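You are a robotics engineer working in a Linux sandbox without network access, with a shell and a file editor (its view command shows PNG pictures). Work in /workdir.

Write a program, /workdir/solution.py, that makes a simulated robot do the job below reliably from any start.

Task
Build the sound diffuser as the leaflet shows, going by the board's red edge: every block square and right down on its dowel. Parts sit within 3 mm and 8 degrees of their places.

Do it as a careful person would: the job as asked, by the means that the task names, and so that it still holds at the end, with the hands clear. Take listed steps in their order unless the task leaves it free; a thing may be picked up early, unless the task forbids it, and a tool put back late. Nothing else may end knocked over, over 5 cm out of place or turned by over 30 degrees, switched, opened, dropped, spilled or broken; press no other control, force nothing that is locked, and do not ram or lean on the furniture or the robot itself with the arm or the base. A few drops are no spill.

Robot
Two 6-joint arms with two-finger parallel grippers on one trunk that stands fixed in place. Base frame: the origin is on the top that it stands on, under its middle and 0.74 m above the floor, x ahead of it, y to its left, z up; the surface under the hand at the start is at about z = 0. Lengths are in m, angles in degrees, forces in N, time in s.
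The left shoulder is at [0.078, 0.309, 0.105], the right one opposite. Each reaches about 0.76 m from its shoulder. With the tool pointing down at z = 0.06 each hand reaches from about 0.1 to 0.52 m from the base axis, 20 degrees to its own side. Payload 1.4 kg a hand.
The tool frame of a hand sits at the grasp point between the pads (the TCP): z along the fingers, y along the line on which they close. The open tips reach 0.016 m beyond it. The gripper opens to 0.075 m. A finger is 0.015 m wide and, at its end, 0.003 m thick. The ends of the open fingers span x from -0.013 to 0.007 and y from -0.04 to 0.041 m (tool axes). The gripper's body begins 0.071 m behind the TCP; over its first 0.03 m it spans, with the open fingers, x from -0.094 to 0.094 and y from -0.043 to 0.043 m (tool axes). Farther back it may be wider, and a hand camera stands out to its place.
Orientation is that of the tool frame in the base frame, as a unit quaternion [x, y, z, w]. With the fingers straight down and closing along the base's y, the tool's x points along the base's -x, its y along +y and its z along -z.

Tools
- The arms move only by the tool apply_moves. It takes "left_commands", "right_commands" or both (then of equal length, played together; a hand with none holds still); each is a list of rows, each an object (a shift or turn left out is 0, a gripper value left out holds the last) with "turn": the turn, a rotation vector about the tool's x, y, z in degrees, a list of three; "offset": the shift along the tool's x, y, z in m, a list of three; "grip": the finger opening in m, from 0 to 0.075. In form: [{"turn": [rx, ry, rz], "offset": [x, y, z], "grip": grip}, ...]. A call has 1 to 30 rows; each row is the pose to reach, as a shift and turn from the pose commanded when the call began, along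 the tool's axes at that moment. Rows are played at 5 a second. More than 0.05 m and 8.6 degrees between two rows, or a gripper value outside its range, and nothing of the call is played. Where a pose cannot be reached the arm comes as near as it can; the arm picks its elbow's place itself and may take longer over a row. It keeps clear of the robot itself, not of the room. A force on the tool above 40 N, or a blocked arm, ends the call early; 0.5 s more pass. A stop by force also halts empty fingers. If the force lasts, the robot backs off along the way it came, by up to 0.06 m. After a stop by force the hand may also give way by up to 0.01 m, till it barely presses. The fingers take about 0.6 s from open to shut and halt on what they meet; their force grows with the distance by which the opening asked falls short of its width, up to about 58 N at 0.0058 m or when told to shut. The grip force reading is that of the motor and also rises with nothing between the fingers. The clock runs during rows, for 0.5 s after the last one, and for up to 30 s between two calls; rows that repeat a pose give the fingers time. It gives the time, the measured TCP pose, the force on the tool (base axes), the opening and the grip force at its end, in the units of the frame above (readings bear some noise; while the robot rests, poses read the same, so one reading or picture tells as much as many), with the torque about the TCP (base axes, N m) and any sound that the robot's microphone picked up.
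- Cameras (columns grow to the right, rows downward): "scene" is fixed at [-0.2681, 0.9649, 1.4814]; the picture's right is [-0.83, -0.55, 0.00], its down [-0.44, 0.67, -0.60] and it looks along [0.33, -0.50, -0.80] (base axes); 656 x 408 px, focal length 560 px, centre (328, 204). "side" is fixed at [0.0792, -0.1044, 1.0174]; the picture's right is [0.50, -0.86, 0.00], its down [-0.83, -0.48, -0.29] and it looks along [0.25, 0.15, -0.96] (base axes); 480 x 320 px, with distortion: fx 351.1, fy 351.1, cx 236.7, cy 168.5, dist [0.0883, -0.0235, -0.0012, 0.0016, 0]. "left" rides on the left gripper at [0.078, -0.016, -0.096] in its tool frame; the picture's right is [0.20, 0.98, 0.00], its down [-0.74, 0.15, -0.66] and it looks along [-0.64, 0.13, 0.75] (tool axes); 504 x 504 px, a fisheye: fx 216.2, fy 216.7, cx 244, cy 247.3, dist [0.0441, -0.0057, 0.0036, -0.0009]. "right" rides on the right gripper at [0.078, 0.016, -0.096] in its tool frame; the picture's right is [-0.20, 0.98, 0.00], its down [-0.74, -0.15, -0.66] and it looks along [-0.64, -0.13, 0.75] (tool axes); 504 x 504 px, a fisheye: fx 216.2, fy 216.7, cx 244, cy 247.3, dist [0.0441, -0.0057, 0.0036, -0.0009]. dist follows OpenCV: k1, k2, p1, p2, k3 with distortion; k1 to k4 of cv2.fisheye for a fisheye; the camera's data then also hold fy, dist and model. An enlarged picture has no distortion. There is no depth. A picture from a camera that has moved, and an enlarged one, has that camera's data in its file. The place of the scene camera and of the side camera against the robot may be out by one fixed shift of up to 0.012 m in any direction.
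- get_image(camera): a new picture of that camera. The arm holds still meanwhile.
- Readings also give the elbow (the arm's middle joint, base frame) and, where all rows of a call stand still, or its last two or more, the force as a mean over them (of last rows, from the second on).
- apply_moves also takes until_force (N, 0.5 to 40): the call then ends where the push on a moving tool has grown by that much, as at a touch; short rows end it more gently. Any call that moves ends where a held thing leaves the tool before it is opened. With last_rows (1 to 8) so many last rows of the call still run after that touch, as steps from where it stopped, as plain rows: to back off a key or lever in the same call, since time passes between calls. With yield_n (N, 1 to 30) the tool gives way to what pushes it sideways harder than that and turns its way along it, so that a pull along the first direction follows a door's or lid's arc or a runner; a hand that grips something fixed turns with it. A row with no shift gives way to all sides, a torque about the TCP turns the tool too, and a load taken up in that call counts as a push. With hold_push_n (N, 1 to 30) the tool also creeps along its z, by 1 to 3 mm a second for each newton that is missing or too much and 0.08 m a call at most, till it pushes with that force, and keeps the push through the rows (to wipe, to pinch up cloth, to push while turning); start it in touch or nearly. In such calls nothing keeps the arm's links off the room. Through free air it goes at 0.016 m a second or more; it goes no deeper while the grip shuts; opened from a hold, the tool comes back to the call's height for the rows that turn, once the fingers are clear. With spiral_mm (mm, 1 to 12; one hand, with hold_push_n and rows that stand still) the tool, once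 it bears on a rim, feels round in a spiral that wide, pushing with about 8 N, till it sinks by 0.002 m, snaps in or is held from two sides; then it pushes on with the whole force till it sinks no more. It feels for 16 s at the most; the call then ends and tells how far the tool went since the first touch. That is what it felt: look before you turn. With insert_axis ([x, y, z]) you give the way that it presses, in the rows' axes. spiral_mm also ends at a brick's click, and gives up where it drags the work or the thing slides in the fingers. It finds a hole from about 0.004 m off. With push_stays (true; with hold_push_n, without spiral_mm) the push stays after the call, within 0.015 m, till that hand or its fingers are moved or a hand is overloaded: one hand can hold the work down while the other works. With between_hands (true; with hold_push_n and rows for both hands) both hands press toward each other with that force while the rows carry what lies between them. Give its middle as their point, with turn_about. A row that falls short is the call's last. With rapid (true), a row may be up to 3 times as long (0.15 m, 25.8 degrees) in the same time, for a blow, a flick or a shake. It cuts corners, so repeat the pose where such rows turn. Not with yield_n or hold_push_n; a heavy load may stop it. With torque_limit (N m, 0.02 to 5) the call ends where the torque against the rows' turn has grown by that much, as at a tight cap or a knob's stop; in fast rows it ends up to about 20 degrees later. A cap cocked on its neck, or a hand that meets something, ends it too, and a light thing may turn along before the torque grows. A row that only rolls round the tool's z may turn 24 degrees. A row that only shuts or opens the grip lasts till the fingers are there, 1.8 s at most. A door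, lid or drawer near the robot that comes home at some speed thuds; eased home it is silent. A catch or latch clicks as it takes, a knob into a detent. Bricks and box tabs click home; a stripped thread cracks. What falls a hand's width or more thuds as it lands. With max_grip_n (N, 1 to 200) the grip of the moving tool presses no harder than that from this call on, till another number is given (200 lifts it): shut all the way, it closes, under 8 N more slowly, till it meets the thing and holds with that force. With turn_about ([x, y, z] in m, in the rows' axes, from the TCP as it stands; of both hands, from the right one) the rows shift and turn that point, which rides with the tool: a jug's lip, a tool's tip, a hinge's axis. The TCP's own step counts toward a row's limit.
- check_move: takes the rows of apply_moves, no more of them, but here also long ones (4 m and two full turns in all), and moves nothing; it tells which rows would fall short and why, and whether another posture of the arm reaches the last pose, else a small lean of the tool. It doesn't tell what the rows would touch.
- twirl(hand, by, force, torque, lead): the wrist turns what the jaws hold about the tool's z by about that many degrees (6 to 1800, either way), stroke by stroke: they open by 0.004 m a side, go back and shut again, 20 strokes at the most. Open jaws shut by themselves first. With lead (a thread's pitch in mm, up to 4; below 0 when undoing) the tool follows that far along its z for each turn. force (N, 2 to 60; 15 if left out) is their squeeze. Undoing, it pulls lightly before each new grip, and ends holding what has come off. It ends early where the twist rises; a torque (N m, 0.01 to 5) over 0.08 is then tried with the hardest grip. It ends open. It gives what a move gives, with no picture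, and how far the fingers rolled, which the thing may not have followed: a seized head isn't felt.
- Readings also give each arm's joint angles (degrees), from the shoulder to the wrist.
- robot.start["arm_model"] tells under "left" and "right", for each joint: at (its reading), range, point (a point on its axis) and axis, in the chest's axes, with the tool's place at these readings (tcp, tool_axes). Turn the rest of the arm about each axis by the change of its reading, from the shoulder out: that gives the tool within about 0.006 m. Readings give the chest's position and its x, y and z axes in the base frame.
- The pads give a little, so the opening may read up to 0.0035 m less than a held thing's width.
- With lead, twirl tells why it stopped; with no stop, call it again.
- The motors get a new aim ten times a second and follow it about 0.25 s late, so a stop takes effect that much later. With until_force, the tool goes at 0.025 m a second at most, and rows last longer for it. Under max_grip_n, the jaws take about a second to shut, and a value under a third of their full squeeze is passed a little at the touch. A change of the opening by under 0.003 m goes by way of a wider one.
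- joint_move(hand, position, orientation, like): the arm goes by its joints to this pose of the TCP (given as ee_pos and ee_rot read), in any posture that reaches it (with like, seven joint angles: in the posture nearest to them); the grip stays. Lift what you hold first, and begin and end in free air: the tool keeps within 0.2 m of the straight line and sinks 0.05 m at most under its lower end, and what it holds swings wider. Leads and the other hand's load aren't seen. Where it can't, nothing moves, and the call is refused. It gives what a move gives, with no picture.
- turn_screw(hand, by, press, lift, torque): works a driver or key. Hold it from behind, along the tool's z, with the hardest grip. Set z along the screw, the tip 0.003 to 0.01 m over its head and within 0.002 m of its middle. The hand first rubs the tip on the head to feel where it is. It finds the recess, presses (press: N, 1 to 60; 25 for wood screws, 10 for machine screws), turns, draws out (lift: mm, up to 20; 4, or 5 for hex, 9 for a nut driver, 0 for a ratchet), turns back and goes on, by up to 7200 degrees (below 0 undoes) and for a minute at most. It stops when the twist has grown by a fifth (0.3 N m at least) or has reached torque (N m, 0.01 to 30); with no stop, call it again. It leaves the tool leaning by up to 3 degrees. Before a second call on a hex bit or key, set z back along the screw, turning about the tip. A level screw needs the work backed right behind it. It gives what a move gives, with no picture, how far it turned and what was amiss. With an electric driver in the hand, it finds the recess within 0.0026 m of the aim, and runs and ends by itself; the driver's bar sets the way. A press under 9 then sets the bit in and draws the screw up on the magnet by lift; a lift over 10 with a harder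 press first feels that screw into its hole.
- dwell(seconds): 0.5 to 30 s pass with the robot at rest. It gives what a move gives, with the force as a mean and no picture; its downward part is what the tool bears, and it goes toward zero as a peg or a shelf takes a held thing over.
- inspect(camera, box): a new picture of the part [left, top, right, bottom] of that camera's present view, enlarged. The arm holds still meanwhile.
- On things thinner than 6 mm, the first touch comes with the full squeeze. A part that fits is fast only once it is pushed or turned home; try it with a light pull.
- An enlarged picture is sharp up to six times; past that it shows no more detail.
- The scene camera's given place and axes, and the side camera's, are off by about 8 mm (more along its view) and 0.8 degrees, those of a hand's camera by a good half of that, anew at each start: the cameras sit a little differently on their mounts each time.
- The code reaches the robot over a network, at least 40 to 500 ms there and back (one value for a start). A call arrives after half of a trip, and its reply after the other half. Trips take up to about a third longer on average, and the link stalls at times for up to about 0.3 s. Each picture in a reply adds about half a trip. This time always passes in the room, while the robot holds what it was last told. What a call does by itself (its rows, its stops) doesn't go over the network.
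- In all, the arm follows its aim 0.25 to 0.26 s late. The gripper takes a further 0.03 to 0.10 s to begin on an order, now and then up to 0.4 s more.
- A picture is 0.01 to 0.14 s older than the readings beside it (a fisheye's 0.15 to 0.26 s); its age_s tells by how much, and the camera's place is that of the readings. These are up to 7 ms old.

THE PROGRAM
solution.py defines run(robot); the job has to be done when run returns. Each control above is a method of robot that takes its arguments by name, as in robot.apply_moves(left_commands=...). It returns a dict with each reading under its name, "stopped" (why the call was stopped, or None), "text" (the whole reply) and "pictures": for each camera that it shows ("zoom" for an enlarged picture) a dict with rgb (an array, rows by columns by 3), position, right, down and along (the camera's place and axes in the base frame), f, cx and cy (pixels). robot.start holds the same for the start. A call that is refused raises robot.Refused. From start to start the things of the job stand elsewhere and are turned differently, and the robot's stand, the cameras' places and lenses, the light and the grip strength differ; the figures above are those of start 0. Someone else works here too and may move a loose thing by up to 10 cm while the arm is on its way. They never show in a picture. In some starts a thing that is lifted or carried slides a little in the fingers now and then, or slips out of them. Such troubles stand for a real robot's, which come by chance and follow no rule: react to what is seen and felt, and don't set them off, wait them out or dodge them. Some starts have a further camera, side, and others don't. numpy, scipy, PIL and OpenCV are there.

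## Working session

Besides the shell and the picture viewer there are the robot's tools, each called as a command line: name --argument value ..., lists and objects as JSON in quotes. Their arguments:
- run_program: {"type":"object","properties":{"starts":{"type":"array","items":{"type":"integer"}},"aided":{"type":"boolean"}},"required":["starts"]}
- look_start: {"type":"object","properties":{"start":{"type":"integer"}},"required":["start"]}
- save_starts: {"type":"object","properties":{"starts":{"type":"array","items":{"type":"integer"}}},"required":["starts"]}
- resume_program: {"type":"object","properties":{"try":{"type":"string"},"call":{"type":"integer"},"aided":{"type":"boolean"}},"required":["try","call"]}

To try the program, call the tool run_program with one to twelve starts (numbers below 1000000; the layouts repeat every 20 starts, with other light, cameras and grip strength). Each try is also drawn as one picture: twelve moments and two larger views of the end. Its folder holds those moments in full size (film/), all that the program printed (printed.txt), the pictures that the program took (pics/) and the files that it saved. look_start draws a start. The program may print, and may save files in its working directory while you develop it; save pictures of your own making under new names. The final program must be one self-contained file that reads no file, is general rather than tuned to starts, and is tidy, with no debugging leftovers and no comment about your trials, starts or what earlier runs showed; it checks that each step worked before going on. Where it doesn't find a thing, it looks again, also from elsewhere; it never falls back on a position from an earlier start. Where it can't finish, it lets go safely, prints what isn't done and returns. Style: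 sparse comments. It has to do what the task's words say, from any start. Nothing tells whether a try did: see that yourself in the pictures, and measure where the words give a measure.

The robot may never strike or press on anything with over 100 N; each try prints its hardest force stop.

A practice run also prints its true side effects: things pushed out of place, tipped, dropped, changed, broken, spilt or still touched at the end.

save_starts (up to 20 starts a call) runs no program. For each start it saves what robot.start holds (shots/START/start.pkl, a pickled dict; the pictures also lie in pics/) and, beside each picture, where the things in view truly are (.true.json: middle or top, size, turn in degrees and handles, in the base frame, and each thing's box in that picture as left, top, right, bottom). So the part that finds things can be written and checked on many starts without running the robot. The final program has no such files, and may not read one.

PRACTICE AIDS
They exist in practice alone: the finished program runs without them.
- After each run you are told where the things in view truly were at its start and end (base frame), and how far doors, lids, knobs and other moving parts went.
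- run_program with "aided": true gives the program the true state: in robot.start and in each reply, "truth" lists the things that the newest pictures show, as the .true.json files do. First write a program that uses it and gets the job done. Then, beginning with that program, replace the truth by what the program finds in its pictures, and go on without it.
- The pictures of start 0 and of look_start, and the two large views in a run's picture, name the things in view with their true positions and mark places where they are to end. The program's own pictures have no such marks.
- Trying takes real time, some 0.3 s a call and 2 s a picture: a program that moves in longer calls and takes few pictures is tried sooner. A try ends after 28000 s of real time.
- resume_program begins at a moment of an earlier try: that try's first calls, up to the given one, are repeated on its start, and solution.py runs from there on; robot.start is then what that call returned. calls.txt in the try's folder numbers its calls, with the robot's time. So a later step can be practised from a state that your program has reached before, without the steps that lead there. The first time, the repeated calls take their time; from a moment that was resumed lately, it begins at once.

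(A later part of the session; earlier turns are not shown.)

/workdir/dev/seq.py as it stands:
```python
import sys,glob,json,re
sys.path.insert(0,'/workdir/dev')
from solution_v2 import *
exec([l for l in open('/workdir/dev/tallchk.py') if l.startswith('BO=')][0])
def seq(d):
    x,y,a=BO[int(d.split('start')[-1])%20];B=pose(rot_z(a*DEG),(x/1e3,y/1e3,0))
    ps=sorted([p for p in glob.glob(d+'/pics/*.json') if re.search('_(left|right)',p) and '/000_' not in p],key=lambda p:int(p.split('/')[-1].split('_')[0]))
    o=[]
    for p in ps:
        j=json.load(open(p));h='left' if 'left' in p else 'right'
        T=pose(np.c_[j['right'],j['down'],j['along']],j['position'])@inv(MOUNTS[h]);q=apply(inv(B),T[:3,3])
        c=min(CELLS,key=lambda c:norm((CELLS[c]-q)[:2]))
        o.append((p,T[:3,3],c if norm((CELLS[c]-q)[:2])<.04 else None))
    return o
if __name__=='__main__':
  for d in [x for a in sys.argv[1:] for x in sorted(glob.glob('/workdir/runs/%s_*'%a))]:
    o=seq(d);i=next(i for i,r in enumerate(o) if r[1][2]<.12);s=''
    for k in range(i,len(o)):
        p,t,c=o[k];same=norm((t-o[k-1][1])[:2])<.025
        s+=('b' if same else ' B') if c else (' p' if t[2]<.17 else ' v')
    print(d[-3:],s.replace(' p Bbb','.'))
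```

```bash
cd /workdir; cat src/5_job.py
```

```text
# ---------------------------------------------------------------- choosing moves

APPROACH = 0.032
HOVER = 0.028
RELEASE = 0.05
TILTS = np.array([-24, -19, -11, -2, 6, 11, 14, 17, 20, 25, 30, 38]) * DEG
# Tilts of the hand at which a block is taken, and by how much it is then tipped over.
TIPS = np.array([(-42, 90), (-38, 90), (48, -90), (52, -90)]) * DEG
QUARTERS = np.arange(4) * np.pi / 2
# Shifts at which a block is offered to its dowel, one after another.
PROBES = np.array([(0, 0), (-18, 0), (18, 0), (-8, 17), (-8, -17), (-32, 0), (32, 0), (-8, 32), (-8, -32)]) * 1e-4
SPOTS = grid((0.15, -0.34), (0.46, 0.65), 0.02, 0.002).reshape(-1, 3)

# The pads' depth under the upper face, their shift toward an end, the open fingers' play, and how good all that is.
Grip = namedtuple("Grip", "depth shift play worth")
SEATING_GRIPS = [Grip(0.022, 0, 0.018, 1.0), Grip(0.011, 0, 0.018, 0.8), Grip(0.008, 0.8, 0.018, 0.55),
                 Grip(0.011, 0, 0.01, 0.5)]
ANY_GRIPS = [Grip(depth, shift, play, worth - 0.1 * abs(shift)) for shift in (0, -1, 1)
             for depth, play, worth in ((0.014, 0.018, 1.0), (0.007, 0.016, 0.7), (0.002, 0.009, 0.4))]
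# The block sits in the tool's frame at hold; goal is its pose at the end, on cell or, with none, on the table.
Move = namedtuple("Move", "merit arm block side tilt grip hold goal cell")


def touching(cell, other):
    return np.abs(np.subtract(cell, other)).max() == 1


def alike(A, B):
    return norm((A - B)[:3, 3]) < 0.02 and abs(wrap(heading_of(A) - heading_of(B))) < 30 * DEG


def hold_for(block, side, tilt, grip):
    """A block's pose in the frame of a hand that grips it from above."""
    S = block.resting_frame() @ rot_z(side)
    length, _, height = block.half @ np.abs(S)
    point = (grip.shift * min(length - 0.008, 0.03), 0, max(height - grip.depth, 0.004))
    return pose(p=PAD) @ inv(pose(S) @ tool_pose(point, 0, tilt))


def opening_for(move):
    return grip_width(move.block, move.hold) + move.grip.play


def can_carry(move, things, above=0.021):
    arm, box = move.arm, carried_box(move.block.T, move.block.half, move.hold)
    start, end = (arm.within_reach(T @ inv(move.hold)) for T in (raised(move.block.T, 0.021), raised(move.goal, above)))
    return start is not None and end is not None and arm.route(start, arm.model(end), things, SIDE, box) is not None


def set_down(kind, R, spot):
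    """A block, turned about as R says, as it would rest on a spot."""
    block = Block(kind, pose(R))
    S = block.resting_frame()
    block.T = pose(rot_z(yaw_of(R @ S)) @ S.T, spot + [0, 0, np.abs(S[:, 2]) @ block.half])
    return block


def both(merit, other):
    return 0.9 * min(merit, other) + 0.1 * merit * other


def by_merit(moves):
    return sorted(moves, key=lambda move: -move.merit)


def best_move(moves, least):
    return max((move for move in moves if move and move.merit > least), key=lambda move: move.merit, default=None)


class Planner(Scene):
    def __init__(self, robot):
        super().__init__(robot)
        self.missed_grasps, self.missed_seats = [], []

    def seat(self, cell, yaw):
        """The pose of a block on this cell, square to the board and nearest to the yaw."""
        middle = apply(self.board, CELLS[cell] + [0, 0, HEIGHTS[self.plan[cell]] / 2])
        return pose(rot_z(yaw + wrap(yaw_of(self.board) - yaw, np.pi / 2)), middle)

    def rim(self, cell):
        """How high above the board the things round a cell reach."""
        return max([DOWEL] + [HEIGHTS[block.kind] for other, block in self.placed().items() if touching(cell, other)])

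    @staticmethod
    def merit(arm, T, opening, rise, things):
        """How good a tool pose and the straight way up from it are: up to 1, and below 0 if they won't do."""
        ends = []
        for dz in (0, rise):
            ends.append(arm.joints_for(raised(T, dz)))
            if joint_margin(ends[-1]) < 3 * DEG:
                return -1.0
        gap = arm.clearances(np.linspace(*ends, 4), opening, things).min()
        askew = abs(wrap(heading_of(T) - arm.bearing(T[:3, 3]))) / np.pi
        ease = 1 - 0.3 * askew - 0.25 * np.tanh(2 * abs(tilt_of(T) - 20 * DEG))
        return min(min(map(joint_margin, ends)) / (14 * DEG), gap / 0.004, 1) * ease

    def grasps(self, block, things, tilts=TILTS, grips=ANY_GRIPS):
        """The grasps on a block that will do, as moves with no goal."""
        neighbours = [thing for thing in things if isinstance(thing, Block) and thing.distance(block.middle) < 0.15]
        found = []
        for arm, tilt, side, grip in itertools.product(self.arms, tilts, QUARTERS, grips):
            move = Move(0, arm, block, side, tilt, grip, hold_for(block, side, tilt, grip), None, None)
            T, opening = block.T @ inv(move.hold), opening_for(move)
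            merit = self.merit(arm, T, opening, grip.depth + 0.04, things) if opening < WIDE_OPEN else 0
            if merit > 0:
                eye = (raised(T, grip.depth + APPROACH) @ arm.mount)[:3, 3]
                hidden = np.any([box.entry(eye, block.lattice() - eye, 0) < 1 for box in neighbours], 0).mean()
                misses = sum(other is arm and alike(T, missed) for other, missed in self.missed_grasps)
                found.append(move._replace(merit=merit * grip.worth * (1 - 0.5 * hidden) * 0.6 ** misses))
        return found

    def seatings(self, kind, things):
        """For each arm, tilt and grip, the best way to set a block of this kind on a cell: (merit, tool pose, cell)."""
        strays = [thing for thing in things if thing in self.loose()]
        ways, later = {}, {}
        cells = [cell for cell in self.open_cells() if self.plan[cell] == kind]
        for cell in cells:
            block = Block(kind, self.seat(cell, 0))
            if any(stray.gap([Box(block.T, (*block.half[:2], 0.3))]) < 0.001 for stray in strays):
                continue
            ways[cell] = []
            for arm, tilt, grip, side in itertools.product(self.arms, TILTS, SEATING_GRIPS, QUARTERS):
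                T = block.T @ inv(hold_for(block, side, tilt, grip))
                merit = self.merit(arm, raised(T, -0.001), RELEASE + 0.004, self.rim(cell) + 0.012, things)
                ways[cell] += [(merit, (arm, tilt, grip), T)] * int(merit > 0)
            crowd = things + [Block(kind, self.seat(other, 0)) for other in cells if other != cell]
            later[cell] = max([self.merit(how[0], T, RELEASE + 0.004, HEIGHTS[kind] + 0.011, crowd) + 0.01 * merit
                               for merit, how, T in sorted(ways[cell], key=lambda way: -way[0])[:18]], default=1)
        best = {}
        for cell in ways:
            # A cell waits for those that would be hard to reach later.
            waits = min(later.values()) < min(later[cell], 0.4)
            for merit, how, T in ways[cell]:
                merit *= (0.1 if waits else 1) * 0.6 ** self.missed_seats.count((*how[:2], cell))
                if merit > best.get(how, (0,))[0]:
                    best[how] = (merit, T, cell)
        return best

    def to_cell(self, block, seatings, things):
        moves = []
        for move in self.grasps(block, things, grips=SEATING_GRIPS) if block.upright() else ():
            if (move.arm, move.tilt, move.grip) in seatings:
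                merit, T, cell = seatings[move.arm, move.tilt, move.grip]
                moves.append(move._replace(merit=both(merit, move.merit), goal=T @ move.hold, cell=cell))
        clear = (move for move in by_merit(moves)[:8] if can_carry(move, things, self.rim(move.cell) + HOVER))
        return next(clear, None)

    def free_spots(self, things, near, count):
        """Bare places on the table or a tray, roomy and near the given point."""
        room = np.min([thing.distance(SPOTS + [0, 0, 0.005]) + 0.012 * (thing is self.clutter) for thing in things], 0)
        worth = np.where(room > 0.046, np.minimum(room, 0.08) - 0.15 * norm((SPOTS - near)[:, :2]), -np.inf)
        spots = []
        while len(spots) < count and np.isfinite(worth.max()):
            spots.append(SPOTS[worth.argmax()])
            worth[norm(SPOTS - spots[-1]) < 0.05] = -np.inf
        return spots

    def to_spots(self, move, tip, spots, things):
        """Ways to put a gripped block down, tipped over by that angle, best first."""
        pick = move.block.T @ inv(move.hold)
        R = pick[:3, :3] @ rot_y(-tip) @ move.hold[:3, :3]
        moves = []
        for spot, turn in itertools.product(spots, np.arange(-100, 101, 25) * DEG):
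            there = set_down(move.block.kind, rot_z(move.arm.bearing(spot) + turn - heading_of(pick)) @ R, spot)
            merit = self.merit(move.arm, there.T @ inv(move.hold), opening_for(move), 0.05, things)
            if merit > 0 and there.gap(things) > 0.001:
                moves.append(move._replace(merit=both(merit, move.merit), goal=there.T))
        return moves

    def easiest_grasp(self, block, things):
        return best_move(self.grasps(block, things, TILTS[6:], ANY_GRIPS[:1]), 0)

    def to_upright(self, block, spots, things):
        """The best move that tips a block a quarter turn nearer to upright."""
        moves = []
        for tilt, tip in TIPS:
            grasps = [move for move in self.grasps(block, things, [tilt])
                      if (block.T @ inv(move.hold))[2, :3] @ rot_y(-tip) @ move.hold[:3, 2] > block.T[2, 2] + 0.3]
            for move in by_merit(grasps)[:3]:
                moves += self.to_spots(move, tip, spots, things)
        return self.with_sequel(moves, things, lambda after: self.easiest_grasp(after, things))

    def to_better_place(self, block, spots, things, next_move):
        """The best move that puts a block down where the next move is a good one."""
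        grasps = {(move.arm, move.side, move.tilt > 0): move for move in by_merit(self.grasps(block, things))[::-1]}
        moves = [move for grasp in grasps.values() for move in self.to_spots(grasp, 0, spots, things)]
        return self.with_sequel(moves, things, next_move)

    @staticmethod
    def with_sequel(moves, things, next_move):
        """The best of these moves, each rated together with the move that would follow it."""
        best, tried = None, []
        for move in by_merit(moves):
            if len(tried) > 60 or (best and best.merit > min(move.merit, 0.65 - 0.015 * len(tried))):
                break
            if all(np.abs(move.goal - goal).max() > 0.25 or norm((move.goal - goal)[:3, 3]) > 0.01 for goal in tried):
                tried.append(move.goal)
                after = can_carry(move, things) and next_move(Block(move.block.kind, move.goal))
                best = best_move([best, after and move._replace(merit=min(move.merit, after.merit - 0.1))], 0)
        return best

    def choose(self):
        """The next move: fallen blocks are set upright first, then the shortest kind goes on."""
        kind = min(self.plan[cell] for cell in self.open_cells())
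        astray = [block for block in self.loose() if not block.upright() or block.gap([self.board_box(0.3)]) < 0]
        due = sorted((block for block in self.loose() if block.kind == kind and block not in astray),
                     key=lambda block: block.middle[1])
        seatings = self.seatings(kind, self.obstacles())

        @functools.cache
        def direct(block):
            things = self.obstacles(block)
            if not block.upright():
                return self.to_upright(block, self.free_spots(things, block.middle, 6), things)
            if block.kind == kind:
                return self.to_cell(block, self.seatings(kind, things) if block in astray else seatings, things)
            return None

        @functools.cache
        def by_a_spot(block):
            things = self.obstacles(block)
            spots = self.free_spots(things, np.array([0.25, 0.0, 0]), 6) + self.free_spots(things, block.middle, 4)
            if not block.upright():
                return self.to_better_place(block, spots, things,
                                            lambda after: self.to_upright(after, [after.middle * [1, 1, 0]], things))
            if block.kind == kind and block not in astray:
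                return self.to_better_place(block, spots, things, lambda after: self.to_cell(after, seatings, things))
            return aside(block)

        @functools.cache
        def aside(block, wanted=None):
            things, elbow_room = self.obstacles(block), [Post(wanted.middle, 0.09, 0.1)] if wanted else []
            spots = self.free_spots(self.obstacles() + elbow_room, block.middle, 6)
            return self.to_better_place(block, spots, things, lambda after: self.easiest_grasp(after, things))

        @functools.cache
        def freeing(block):
            """The best move that takes a neighbour out of the way."""
            def ease(without=None):
                things = [thing for thing in self.obstacles(block) if thing is not without]
                return max((move.merit for move in self.grasps(block, things)), default=0)

            now = ease()
            return best_move([aside(other, block) for other in self.loose()
                              if other is not block and block.gap([other]) < 0.08 and ease(other) > now + 0.15], 0)

        at_best = max((min(way[0], how[2].worth) for how, way in seatings.items()), default=0)
        for blocks, bar in ((astray, 0.45), (due, min(0.45, 0.8 * at_best))):
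            for share in (1, 0.6, 0.3, 0):
                for way, block in itertools.product((direct, by_a_spot, freeing)[:2 if share == 1 else 3], blocks):
                    if best_move([way(block)], share * bar):
                        return way(block)
        raise Trouble(f"no {NAMES[kind]} block can be {'reached' if due or astray else 'found'}")


# ---------------------------------------------------------------- doing them

class Job(Planner):
    def __init__(self, robot):
        super().__init__(robot)
        self.lost_at = []

    def pick(self, move):
        arm, block = move.arm, move.block
        self.use(arm)
        arm.travel(raised(block.T @ inv(move.hold), move.grip.depth + APPROACH), self.obstacles(), opening_for(move))
        view = arm.look()
        if not self.sight_block(view, block):
            self.blocks.remove(block)
            self.lost_at.append(block.middle)
            self.ask_less(block.kind)
            raise Trouble("a block is not where it was")
        gone = self.forget_absent([view], 0.25)
        if gone:
            self.lost_at += [other.middle for other in gone]
            raise Trouble("a block beside it has been moved")
        if self.find_hole([view], block):
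            raise Trouble("a block is the other way round")
        T = block.T @ inv(move.hold)
        arm.settle(raised(T, move.grip.depth + 0.016), PAD, move.grip.play / 5)
        arm.move(T, step=0.007)
        if arm.T[2, 3] > T[2, 3] + 0.007:
            raise Trouble("the fingers met something")
        arm.settle(T, PAD, 0.0015, 2)
        hold = inv(arm.T) @ block.T
        arm.grip(0.0)
        print("    gripped", arm.opening, (to_twist(inv(T) @ arm.T) * MM_DEG).round(1))  # DBG
        if abs(arm.opening - grip_width(block, move.hold) + 0.0012) > 0.0015:
            arm.grip(opening_for(move))
            raise Trouble("the grip missed")
        # The pads square the block and centre it; only its place and turn in their plane remain.
        arm.load, arm.hold = block, from_twist(to_twist(hold @ inv(move.hold)) * [1, 0, 1, 0, 1, 0]) @ move.hold
        hemmed = [other.top() - block.bottom() for other in self.resting() if block.gap([other]) < 0.008]
        if arm.rise(max([0.014] + hemmed) + 0.006) or not arm.holds():
            raise Trouble("the block did not come up")

    def sight(self, arm, **options):
        """Looks at the board and the load together, and tells whether the load was made out."""
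        if not arm.holds():
            raise Trouble("the block slipped out")
        view = arm.look()
        if not self.sight_board(view):
            raise Trouble("the board is not where it was")
        return self.sight_load(view, **options)

    def place(self, move):
        arm, block, cell = move.arm, move.block, move.cell
        foot, rim, yaw = np.array([0, 0, -block.half[2]]), self.rim(cell), yaw_of(move.goal)

        def above(height, shift=(0, 0)):
            return pose(p=rot_z(heading_of(arm.T)) @ [*shift, height]) @ self.seat(cell, yaw) @ inv(arm.hold)

        def offset():
            return apply(arm.T @ arm.hold, foot) - apply(self.board, CELLS[cell])

        def show(label):  # DBG
            print("    %-8s" % label, (offset() * 1e3).round(1), (to_twist(inv(self.seat(cell, yaw)) @ arm.T @ arm.hold)[3:] / DEG).round(1), arm.force)  # DBG

        def lower(force):
            """Between the neighbours, down to the dowel's top."""
            arm.settle(above(rim + 0.004), apply(arm.hold, foot), 0.0015)
            show("rim")  # DBG
            arm.feel(above(DOWEL + 0.005), 0.005, force)
            show("between")  # DBG
            # The neighbours hide its foot here, so it takes better evidence to believe in a slide.
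            self.sight(arm, slide_cost=15)
            return offset()[2] < DOWEL + 0.009 and norm(offset()[:2]) < 0.006

        def thread(shift, force):
            arm.settle(above(DOWEL + 0.004, shift), apply(arm.hold, foot), 0.001)
            show("dowel")  # DBG
            if arm.feel(above(-0.004, shift), 0.0035, force) and offset()[2] < 0.007 and arm.holds():
                show("touch")  # DBG
                arm.line(above(-0.004, shift), step=0.003, free=False)
            show("home")  # DBG
            if not arm.holds():
                raise Trouble("the block slipped out")
            return offset()[2] < 0.003

        for attempt in range(5):
            if attempt and offset()[2] < rim + 0.01:
                arm.rise(rim + 0.015 - offset()[2])
            hover = arm.within_reach(above(rim + HOVER))
            if hover is None:
                raise Trouble("the block cannot be set on as it is held")
            arm.travel(arm.model(hover), self.obstacles())
            if not self.sight(arm):
                raise Trouble("the block is not seen in the fingers")
            show("hover")  # DBG
            if self.merit(arm, above(0), RELEASE, rim + 0.005, self.obstacles()) < -0.3:
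                raise Trouble("the block cannot be set on as it is held")
            force = 7 + 4 * attempt
            if norm(offset()[:2]) > 0.03 or not lower(force):
                continue
            if any(thread(shift, force) for shift in PROBES[:1 + 2 * attempt]):
                break
        else:
            self.missed_seats += [(arm, move.tilt, cell)] * 2
            raise Trouble("the block would not go on its dowel")
        arm.grip(RELEASE)
        arm.load = None
        self.count_as_placed(block, cell, self.seat(cell, yaw))
        arm.rise(move.grip.depth + 0.025)
        view = arm.look()
        if not self.sight_board(view, block) or not self.check_seat(view, block):
            raise Trouble("a block does not sit right")

    def count_as_placed(self, block, cell, T):
        block.cell, block.T, block.on_board = cell, T, inv(self.board) @ T

    def check_seat(self, view, block):
        """Whether a block sits square and right down; if not, it counts as loose again."""
        cov = spread((0.7, 0.7, 3), (0.3, 0.3, 5))
        fit = fit_block([view], block.kind, block.T, cov, self.resting(block), (8, 4, 2))
        seat = self.seat(block.cell, yaw_of(fit.T))
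        off = to_twist(inv(seat) @ fit.T)
        print("    placed %.2f/%d" % (fit.support, fit.count), (off * MM_DEG).round(1))  # DBG
        if fit.support < 0.6:
            self.blocks.remove(block)
            self.lost_at.append(block.middle)
            return False
        if norm(off[:3]) > 0.0035 or abs(off[5]) > 5 * DEG:
            block.cell, block.T = None, fit.T
            return False
        self.count_as_placed(block, block.cell, seat @ from_twist(off * [0.5, 0.5, 0, 0, 0, 1]))
        return True

    def put_down(self, move):
        arm, block = move.arm, move.block
        arm.travel(raised(move.goal, 0.022) @ inv(arm.hold), self.obstacles())
        if not arm.holds():
            raise Trouble("the block slipped out")
        self.sight_load(arm.look())
        for force in (8, 14):
            arm.feel(raised(move.goal, -0.006) @ inv(arm.hold), 0.0035, force)
            if (arm.T @ arm.hold - move.goal)[2, 3] < 0.004:
                break
        print("    down", ((arm.T @ arm.hold - move.goal)[:3, 3] * 1e3).round(1), arm.force)  # DBG
        block.T = pose(move.goal[:3, :3], (arm.T @ arm.hold)[:3, 3] + [0, 0, 0.001])
        arm.grip(opening_for(move))
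        arm.load = None
        arm.rise(block.top() + 0.025 - apply(arm.T, PAD)[2])

    def perform(self, move):
        T = move.block.T @ inv(move.hold)  # DBG
        print(move.arm.hand, NAMES[move.block.kind], move.block.middle.round(3), round(heading_of(T) / DEG), round(tilt_of(T) / DEG), move.cell or move.goal[:3, 3].round(3), round(heading_of(move.goal @ inv(move.hold)) / DEG), round(tilt_of(move.goal @ inv(move.hold)) / DEG), "merit %.2f friction %.1f call" % (move.merit, move.arm.friction), move.arm.robot.n)  # DBG
        try:
            self.pick(move)
        except Trouble:
            self.missed_grasps.append((move.arm, move.block.T @ inv(move.hold)))
            raise
        if move.cell:
            self.place(move)
        else:
            self.put_down(move)

    def let_go(self):
        """Takes the working hand up and, if it holds a block, puts that down on a free place."""
        arm = self.active
        if arm.load and not arm.holds():
            self.blocks.remove(arm.load)
            self.lost_at.append(arm.T[:3, 3])
            arm.load = None
        if not arm.load and arm.opening < 0.045:
            arm.grip(0.05)
        arm.rise(max(0.03, 0.16 - arm.T[2, 3]))
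        if arm.load:
            arm.load.T, things = arm.T @ arm.hold, self.obstacles()
            held = Move(1.0, arm, arm.load, None, None, ANY_GRIPS[0], arm.hold, None, None)
            move = best_move(self.to_spots(held, 0, self.free_spots(things, arm.T[:3, 3], 10), things), 0)
            if not move:
                raise Trouble("there is no place to put the block down")
            self.put_down(move)

    def inspect_board(self, turns=(-25, 25)):
        """Looks the board over and checks each block on it in the view that shows it best."""
        views = [view for view in self.look_round(self.board[:3, 3], turns) if self.sight_board(view)]
        if not views:
            raise Trouble("the board was not found again")
        for block, cell in itertools.product(self.loose(), self.open_cells()):
            seat = self.seat(cell, yaw_of(block.T))
            off = to_twist(inv(seat) @ block.T)
            if block.kind == self.plan[cell] and norm(off[:3]) < 0.005 and norm(off[3:]) < 6 * DEG:
                self.count_as_placed(block, cell, seat)
        for block in list(self.placed().values()):
            counts = [len(unhidden(view, box_marks(view, block.T, block.half, block.kind), self.resting(block), 0.002))
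                      for view in views]
            if max(counts) >= 25:
                self.check_seat(views[np.argmax(counts)], block)

    def recover(self):
        self.let_go()
        points = [p * [1, 1, 0] for p in self.lost_at[::-1]] or [self.active.T[:3, 3] * [1, 1, 0]]
        if not self.missing():
            points += [block.middle for block in self.forget_absent(self.look_round(points[0]))]
        if self.board_box(1).distance(points[0]) < 0.05:
            for view in self.look_round(self.board[:3, 3], (0,)):
                self.sight_board(view)
        around = [points[0] + 0.14 * rot_z(a)[:, 0] for a in QUARTERS]
        self.search(points + around + [np.array([0.3, y, 0]) for y in np.arange(0.6, -0.4, -0.18)])
        if self.board_box(1).distance(points[0]) < 0.05:
            self.inspect_board()
        self.lost_at = []

    def step(self, after_trouble):
        """Does the next thing and tells whether the diffuser stands finished."""
        if not self.clutter:
            self.survey()
        elif after_trouble or self.lost_at:
            self.recover()
        if self.open_cells():
            self.perform(self.choose())
            if len(self.placed()) >= LIMIT: return True  # DBG
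            return False
        self.inspect_board()
        return not self.open_cells()

    def build(self):
        in_a_row = 0
        for _ in range(90):
            try:
                if self.step(in_a_row > 0):
                    return
                in_a_row = 0
            except FAILURES:
                print("  TROUBLE", repr(__import__("sys").exc_info()[1]), "call", self.arms[0].robot.n)  # DBG
                if not isinstance(__import__("sys").exc_info()[1], Trouble): print("CRASH", __import__("traceback").format_exc())  # DBG
                in_a_row += 1
                if in_a_row > (6 if self.clutter else 2):
                    raise
        raise Trouble("too much went wrong")

    def finish(self):
        for _ in range(3):
            try:
                if self.clutter and self.open_cells():
                    self.let_go()
                if self.active:
                    self.park(self.active)
                return
            except FAILURES as failure:
                print(f"The hand is not clear yet: {failure}.")


def run(robot):
    job = Job(robot)
    try:
        job.build()
    except FAILURES as failure:
        print(f"Not done: {failure}. Dowels without their block (column, row from the red edge): {job.open_cells()}")
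    job.finish()
```

```bash
cd /workdir; ls runs/032_start4419; ls runs/032_start4419/pics | grep png | head -70 | tr '\n' ' '; cat dev/seqpic.py; cat dev/r317.py; cat dev/st.py
```

```text
calls.txt
film
film.png
pics
printed.txt
solution.py
000_left.png 000_right.png 000_scene.png 000_side.png 006_right.png 008_right.png 011_right.png 015_left.png 017_left.png 020_left.png 022_left.png 025_left.png 026_zoom.png 028_left.png 029_zoom.png 032_left.png 034_left.png 037_left.png 039_left.png 042_left.png 044_left.png 048_right.png 051_right.png 053_right.png 056_right.png 058_right.png 061_right.png 065_left.png 068_left.png 070_left.png 073_left.png 075_left.png 077_left.png 081_right.png 083_right.png 086_right.png 089_right.png 091_right.png 093_right.png 096_right.png 103_right.png 106_right.png 111_right.png 115_left.png 122_left.png 125_left.png 132_left.png 134_left.png 141_left.png 144_left.png 151_left.png 153_left.png 160_left.png 163_left.png 169_left.png 171_left.png 178_left.png 181_left.png 186_left.png 190_left.png 192_left.png 194_left.png 196_left.png 199_left.png 201_left.png 203_left.png 205_left.png 207_left.png 210_left.png 212_left.png import sys;sys.path.insert(0,'/workdir/dev')
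from seq import *
def sheet(ps,out,n=5,crop=(20,340,90,410)):
    t=[]
    for p in ps:
        im=cv2.imread(p[:-4]+'png')[crop[0]:crop[1],crop[2]:crop[3]]; im=np.clip(im*(215/np.percentile(im,98)),0,255).astype(np.uint8)
        cv2.putText(im,p.split('start')[-1].replace('/pics/',' ')[:-5],(5,18),0,0.55,(0,255,255),2);t.append(im)
    while len(t)%n:t.append(0*t[0])
    cv2.imwrite(out,np.vstack([np.hstack(t[i:i+n]) for i in range(0,len(t),n)]))
if __name__=='__main__':
    o=seq('/workdir/runs/026_start317')
    k=next(k for k in range(len(o)) if all(r[2] and r[2]==o[k][2] for r in o[k:k+8]))
    for r in o[k-1:k+9]: print(r[0][-14:],r[1].round(3),r[2])
    ps=[r[0] for r in o[k-1:k+9]]
    o=seq('/workdir/runs/027_start302'); ps+=[r[0] for r in o if r[2]==(4,2) and r[1][2]<.17][:5]
    sheet(ps,'/workdir/dev/s317.png')
    o=seq('/workdir/runs/026_start315')
    k=[k for k in range(45,len(o)) if o[k][1][2]>.17 and not o[k][2]][0]
    for r in o[k-1:k+14]: print(r[0][-14:],r[1].round(3),r[2])
    sheet([r[0] for r in o[k-1:k+14]],'/workdir/dev/s315.png')
from st import *
import json,re
n0=int(re.search(r'\(2, 1\).*call (\d+)',open('/workdir/runs/028_start317/dbg.txt').read())[1])
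n=looks('028_start317',n0+1)[1]
job,arm,view=state('028_start317',n)
print(arm.hand,sorted(job.placed()))
M=inv(arm.read)@View(LOG('028_start317')[n][2]['pictures'][arm.hand]).T
for k in (275,280,283,286,289,292,295,299):
    p='/workdir/runs/026_start317/pics/%d_left.'%k
    j=json.load(open(p+'json'));j['rgb']=cv2.imread(p+'png')[...,::-1];v=View(j,arm.balance)
    arm.read=v.T@inv(M)
    if k in(275,283,289,295): arm.drift=np.eye(4)
    arm.adopt(v);print(k);job.sight_board(v);job.sight_load(v,3 if k in(275,283,289,295) else 15)
    print('    foot',(apply(arm.T@arm.hold,[0,0,-.04])-apply(job.board,CELLS[2,1]))*1e3)
import sys; sys.path.insert(0,'/workdir/dev')
from sol import *
import sol,pickle,glob,time
from rec import loadlog
np.set_printoptions(precision=1,suppress=True,linewidth=200)
_L={}
def LOG(d):
    if d not in _L: _L.clear();_L[d]=loadlog(glob.glob('/workdir/runs/'+d+'*')[0])
    return _L[d]
def state(d,n):
    k,a,r=LOG(d)[n];job=pickle.loads(r['state']);job.slack=np.zeros(4);arm=[x for x in job.arms if x.hand==a['camera']][0]
    return job,arm,arm.adopt(View(r['pictures'][arm.hand],arm.balance))
def looks(d,lo=0,hi=10**6): return [n for n,l in enumerate(LOG(d)) if l[0]=='get_image' and lo<=n<=hi]
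def draw(view,sets,box=(110,20,390,300),z=1.6,gain=1.4):
    l,t,r,b=box
    im=cv2.resize(np.clip(view.rgb[t:b,l:r,::-1]*gain,0,255).astype(np.uint8),None,fx=z,fy=z,interpolation=cv2.INTER_CUBIC)
    for m,c in zip(sets,((0,255,255),(255,0,255),(255,255,0),(0,0,255),(255,255,255))):
        for u in view.project(m[:,:3]): cv2.circle(im,tuple((((u-[l,t]+.5)*z-.5)*8).astype(int)),5,c,-1,cv2.LINE_AA,3)
    return im[::-1,::-1]
def save(ims,cols=3):
    ims=list(ims)+[0*ims[0]]*(-len(ims)%cols if len(ims)>cols else 0)
    cv2.imwrite('/workdir/v/m.png',np.vstack([np.hstack(ims[i:i+cols]) for i in range(0,len(ims),cols)]))
```

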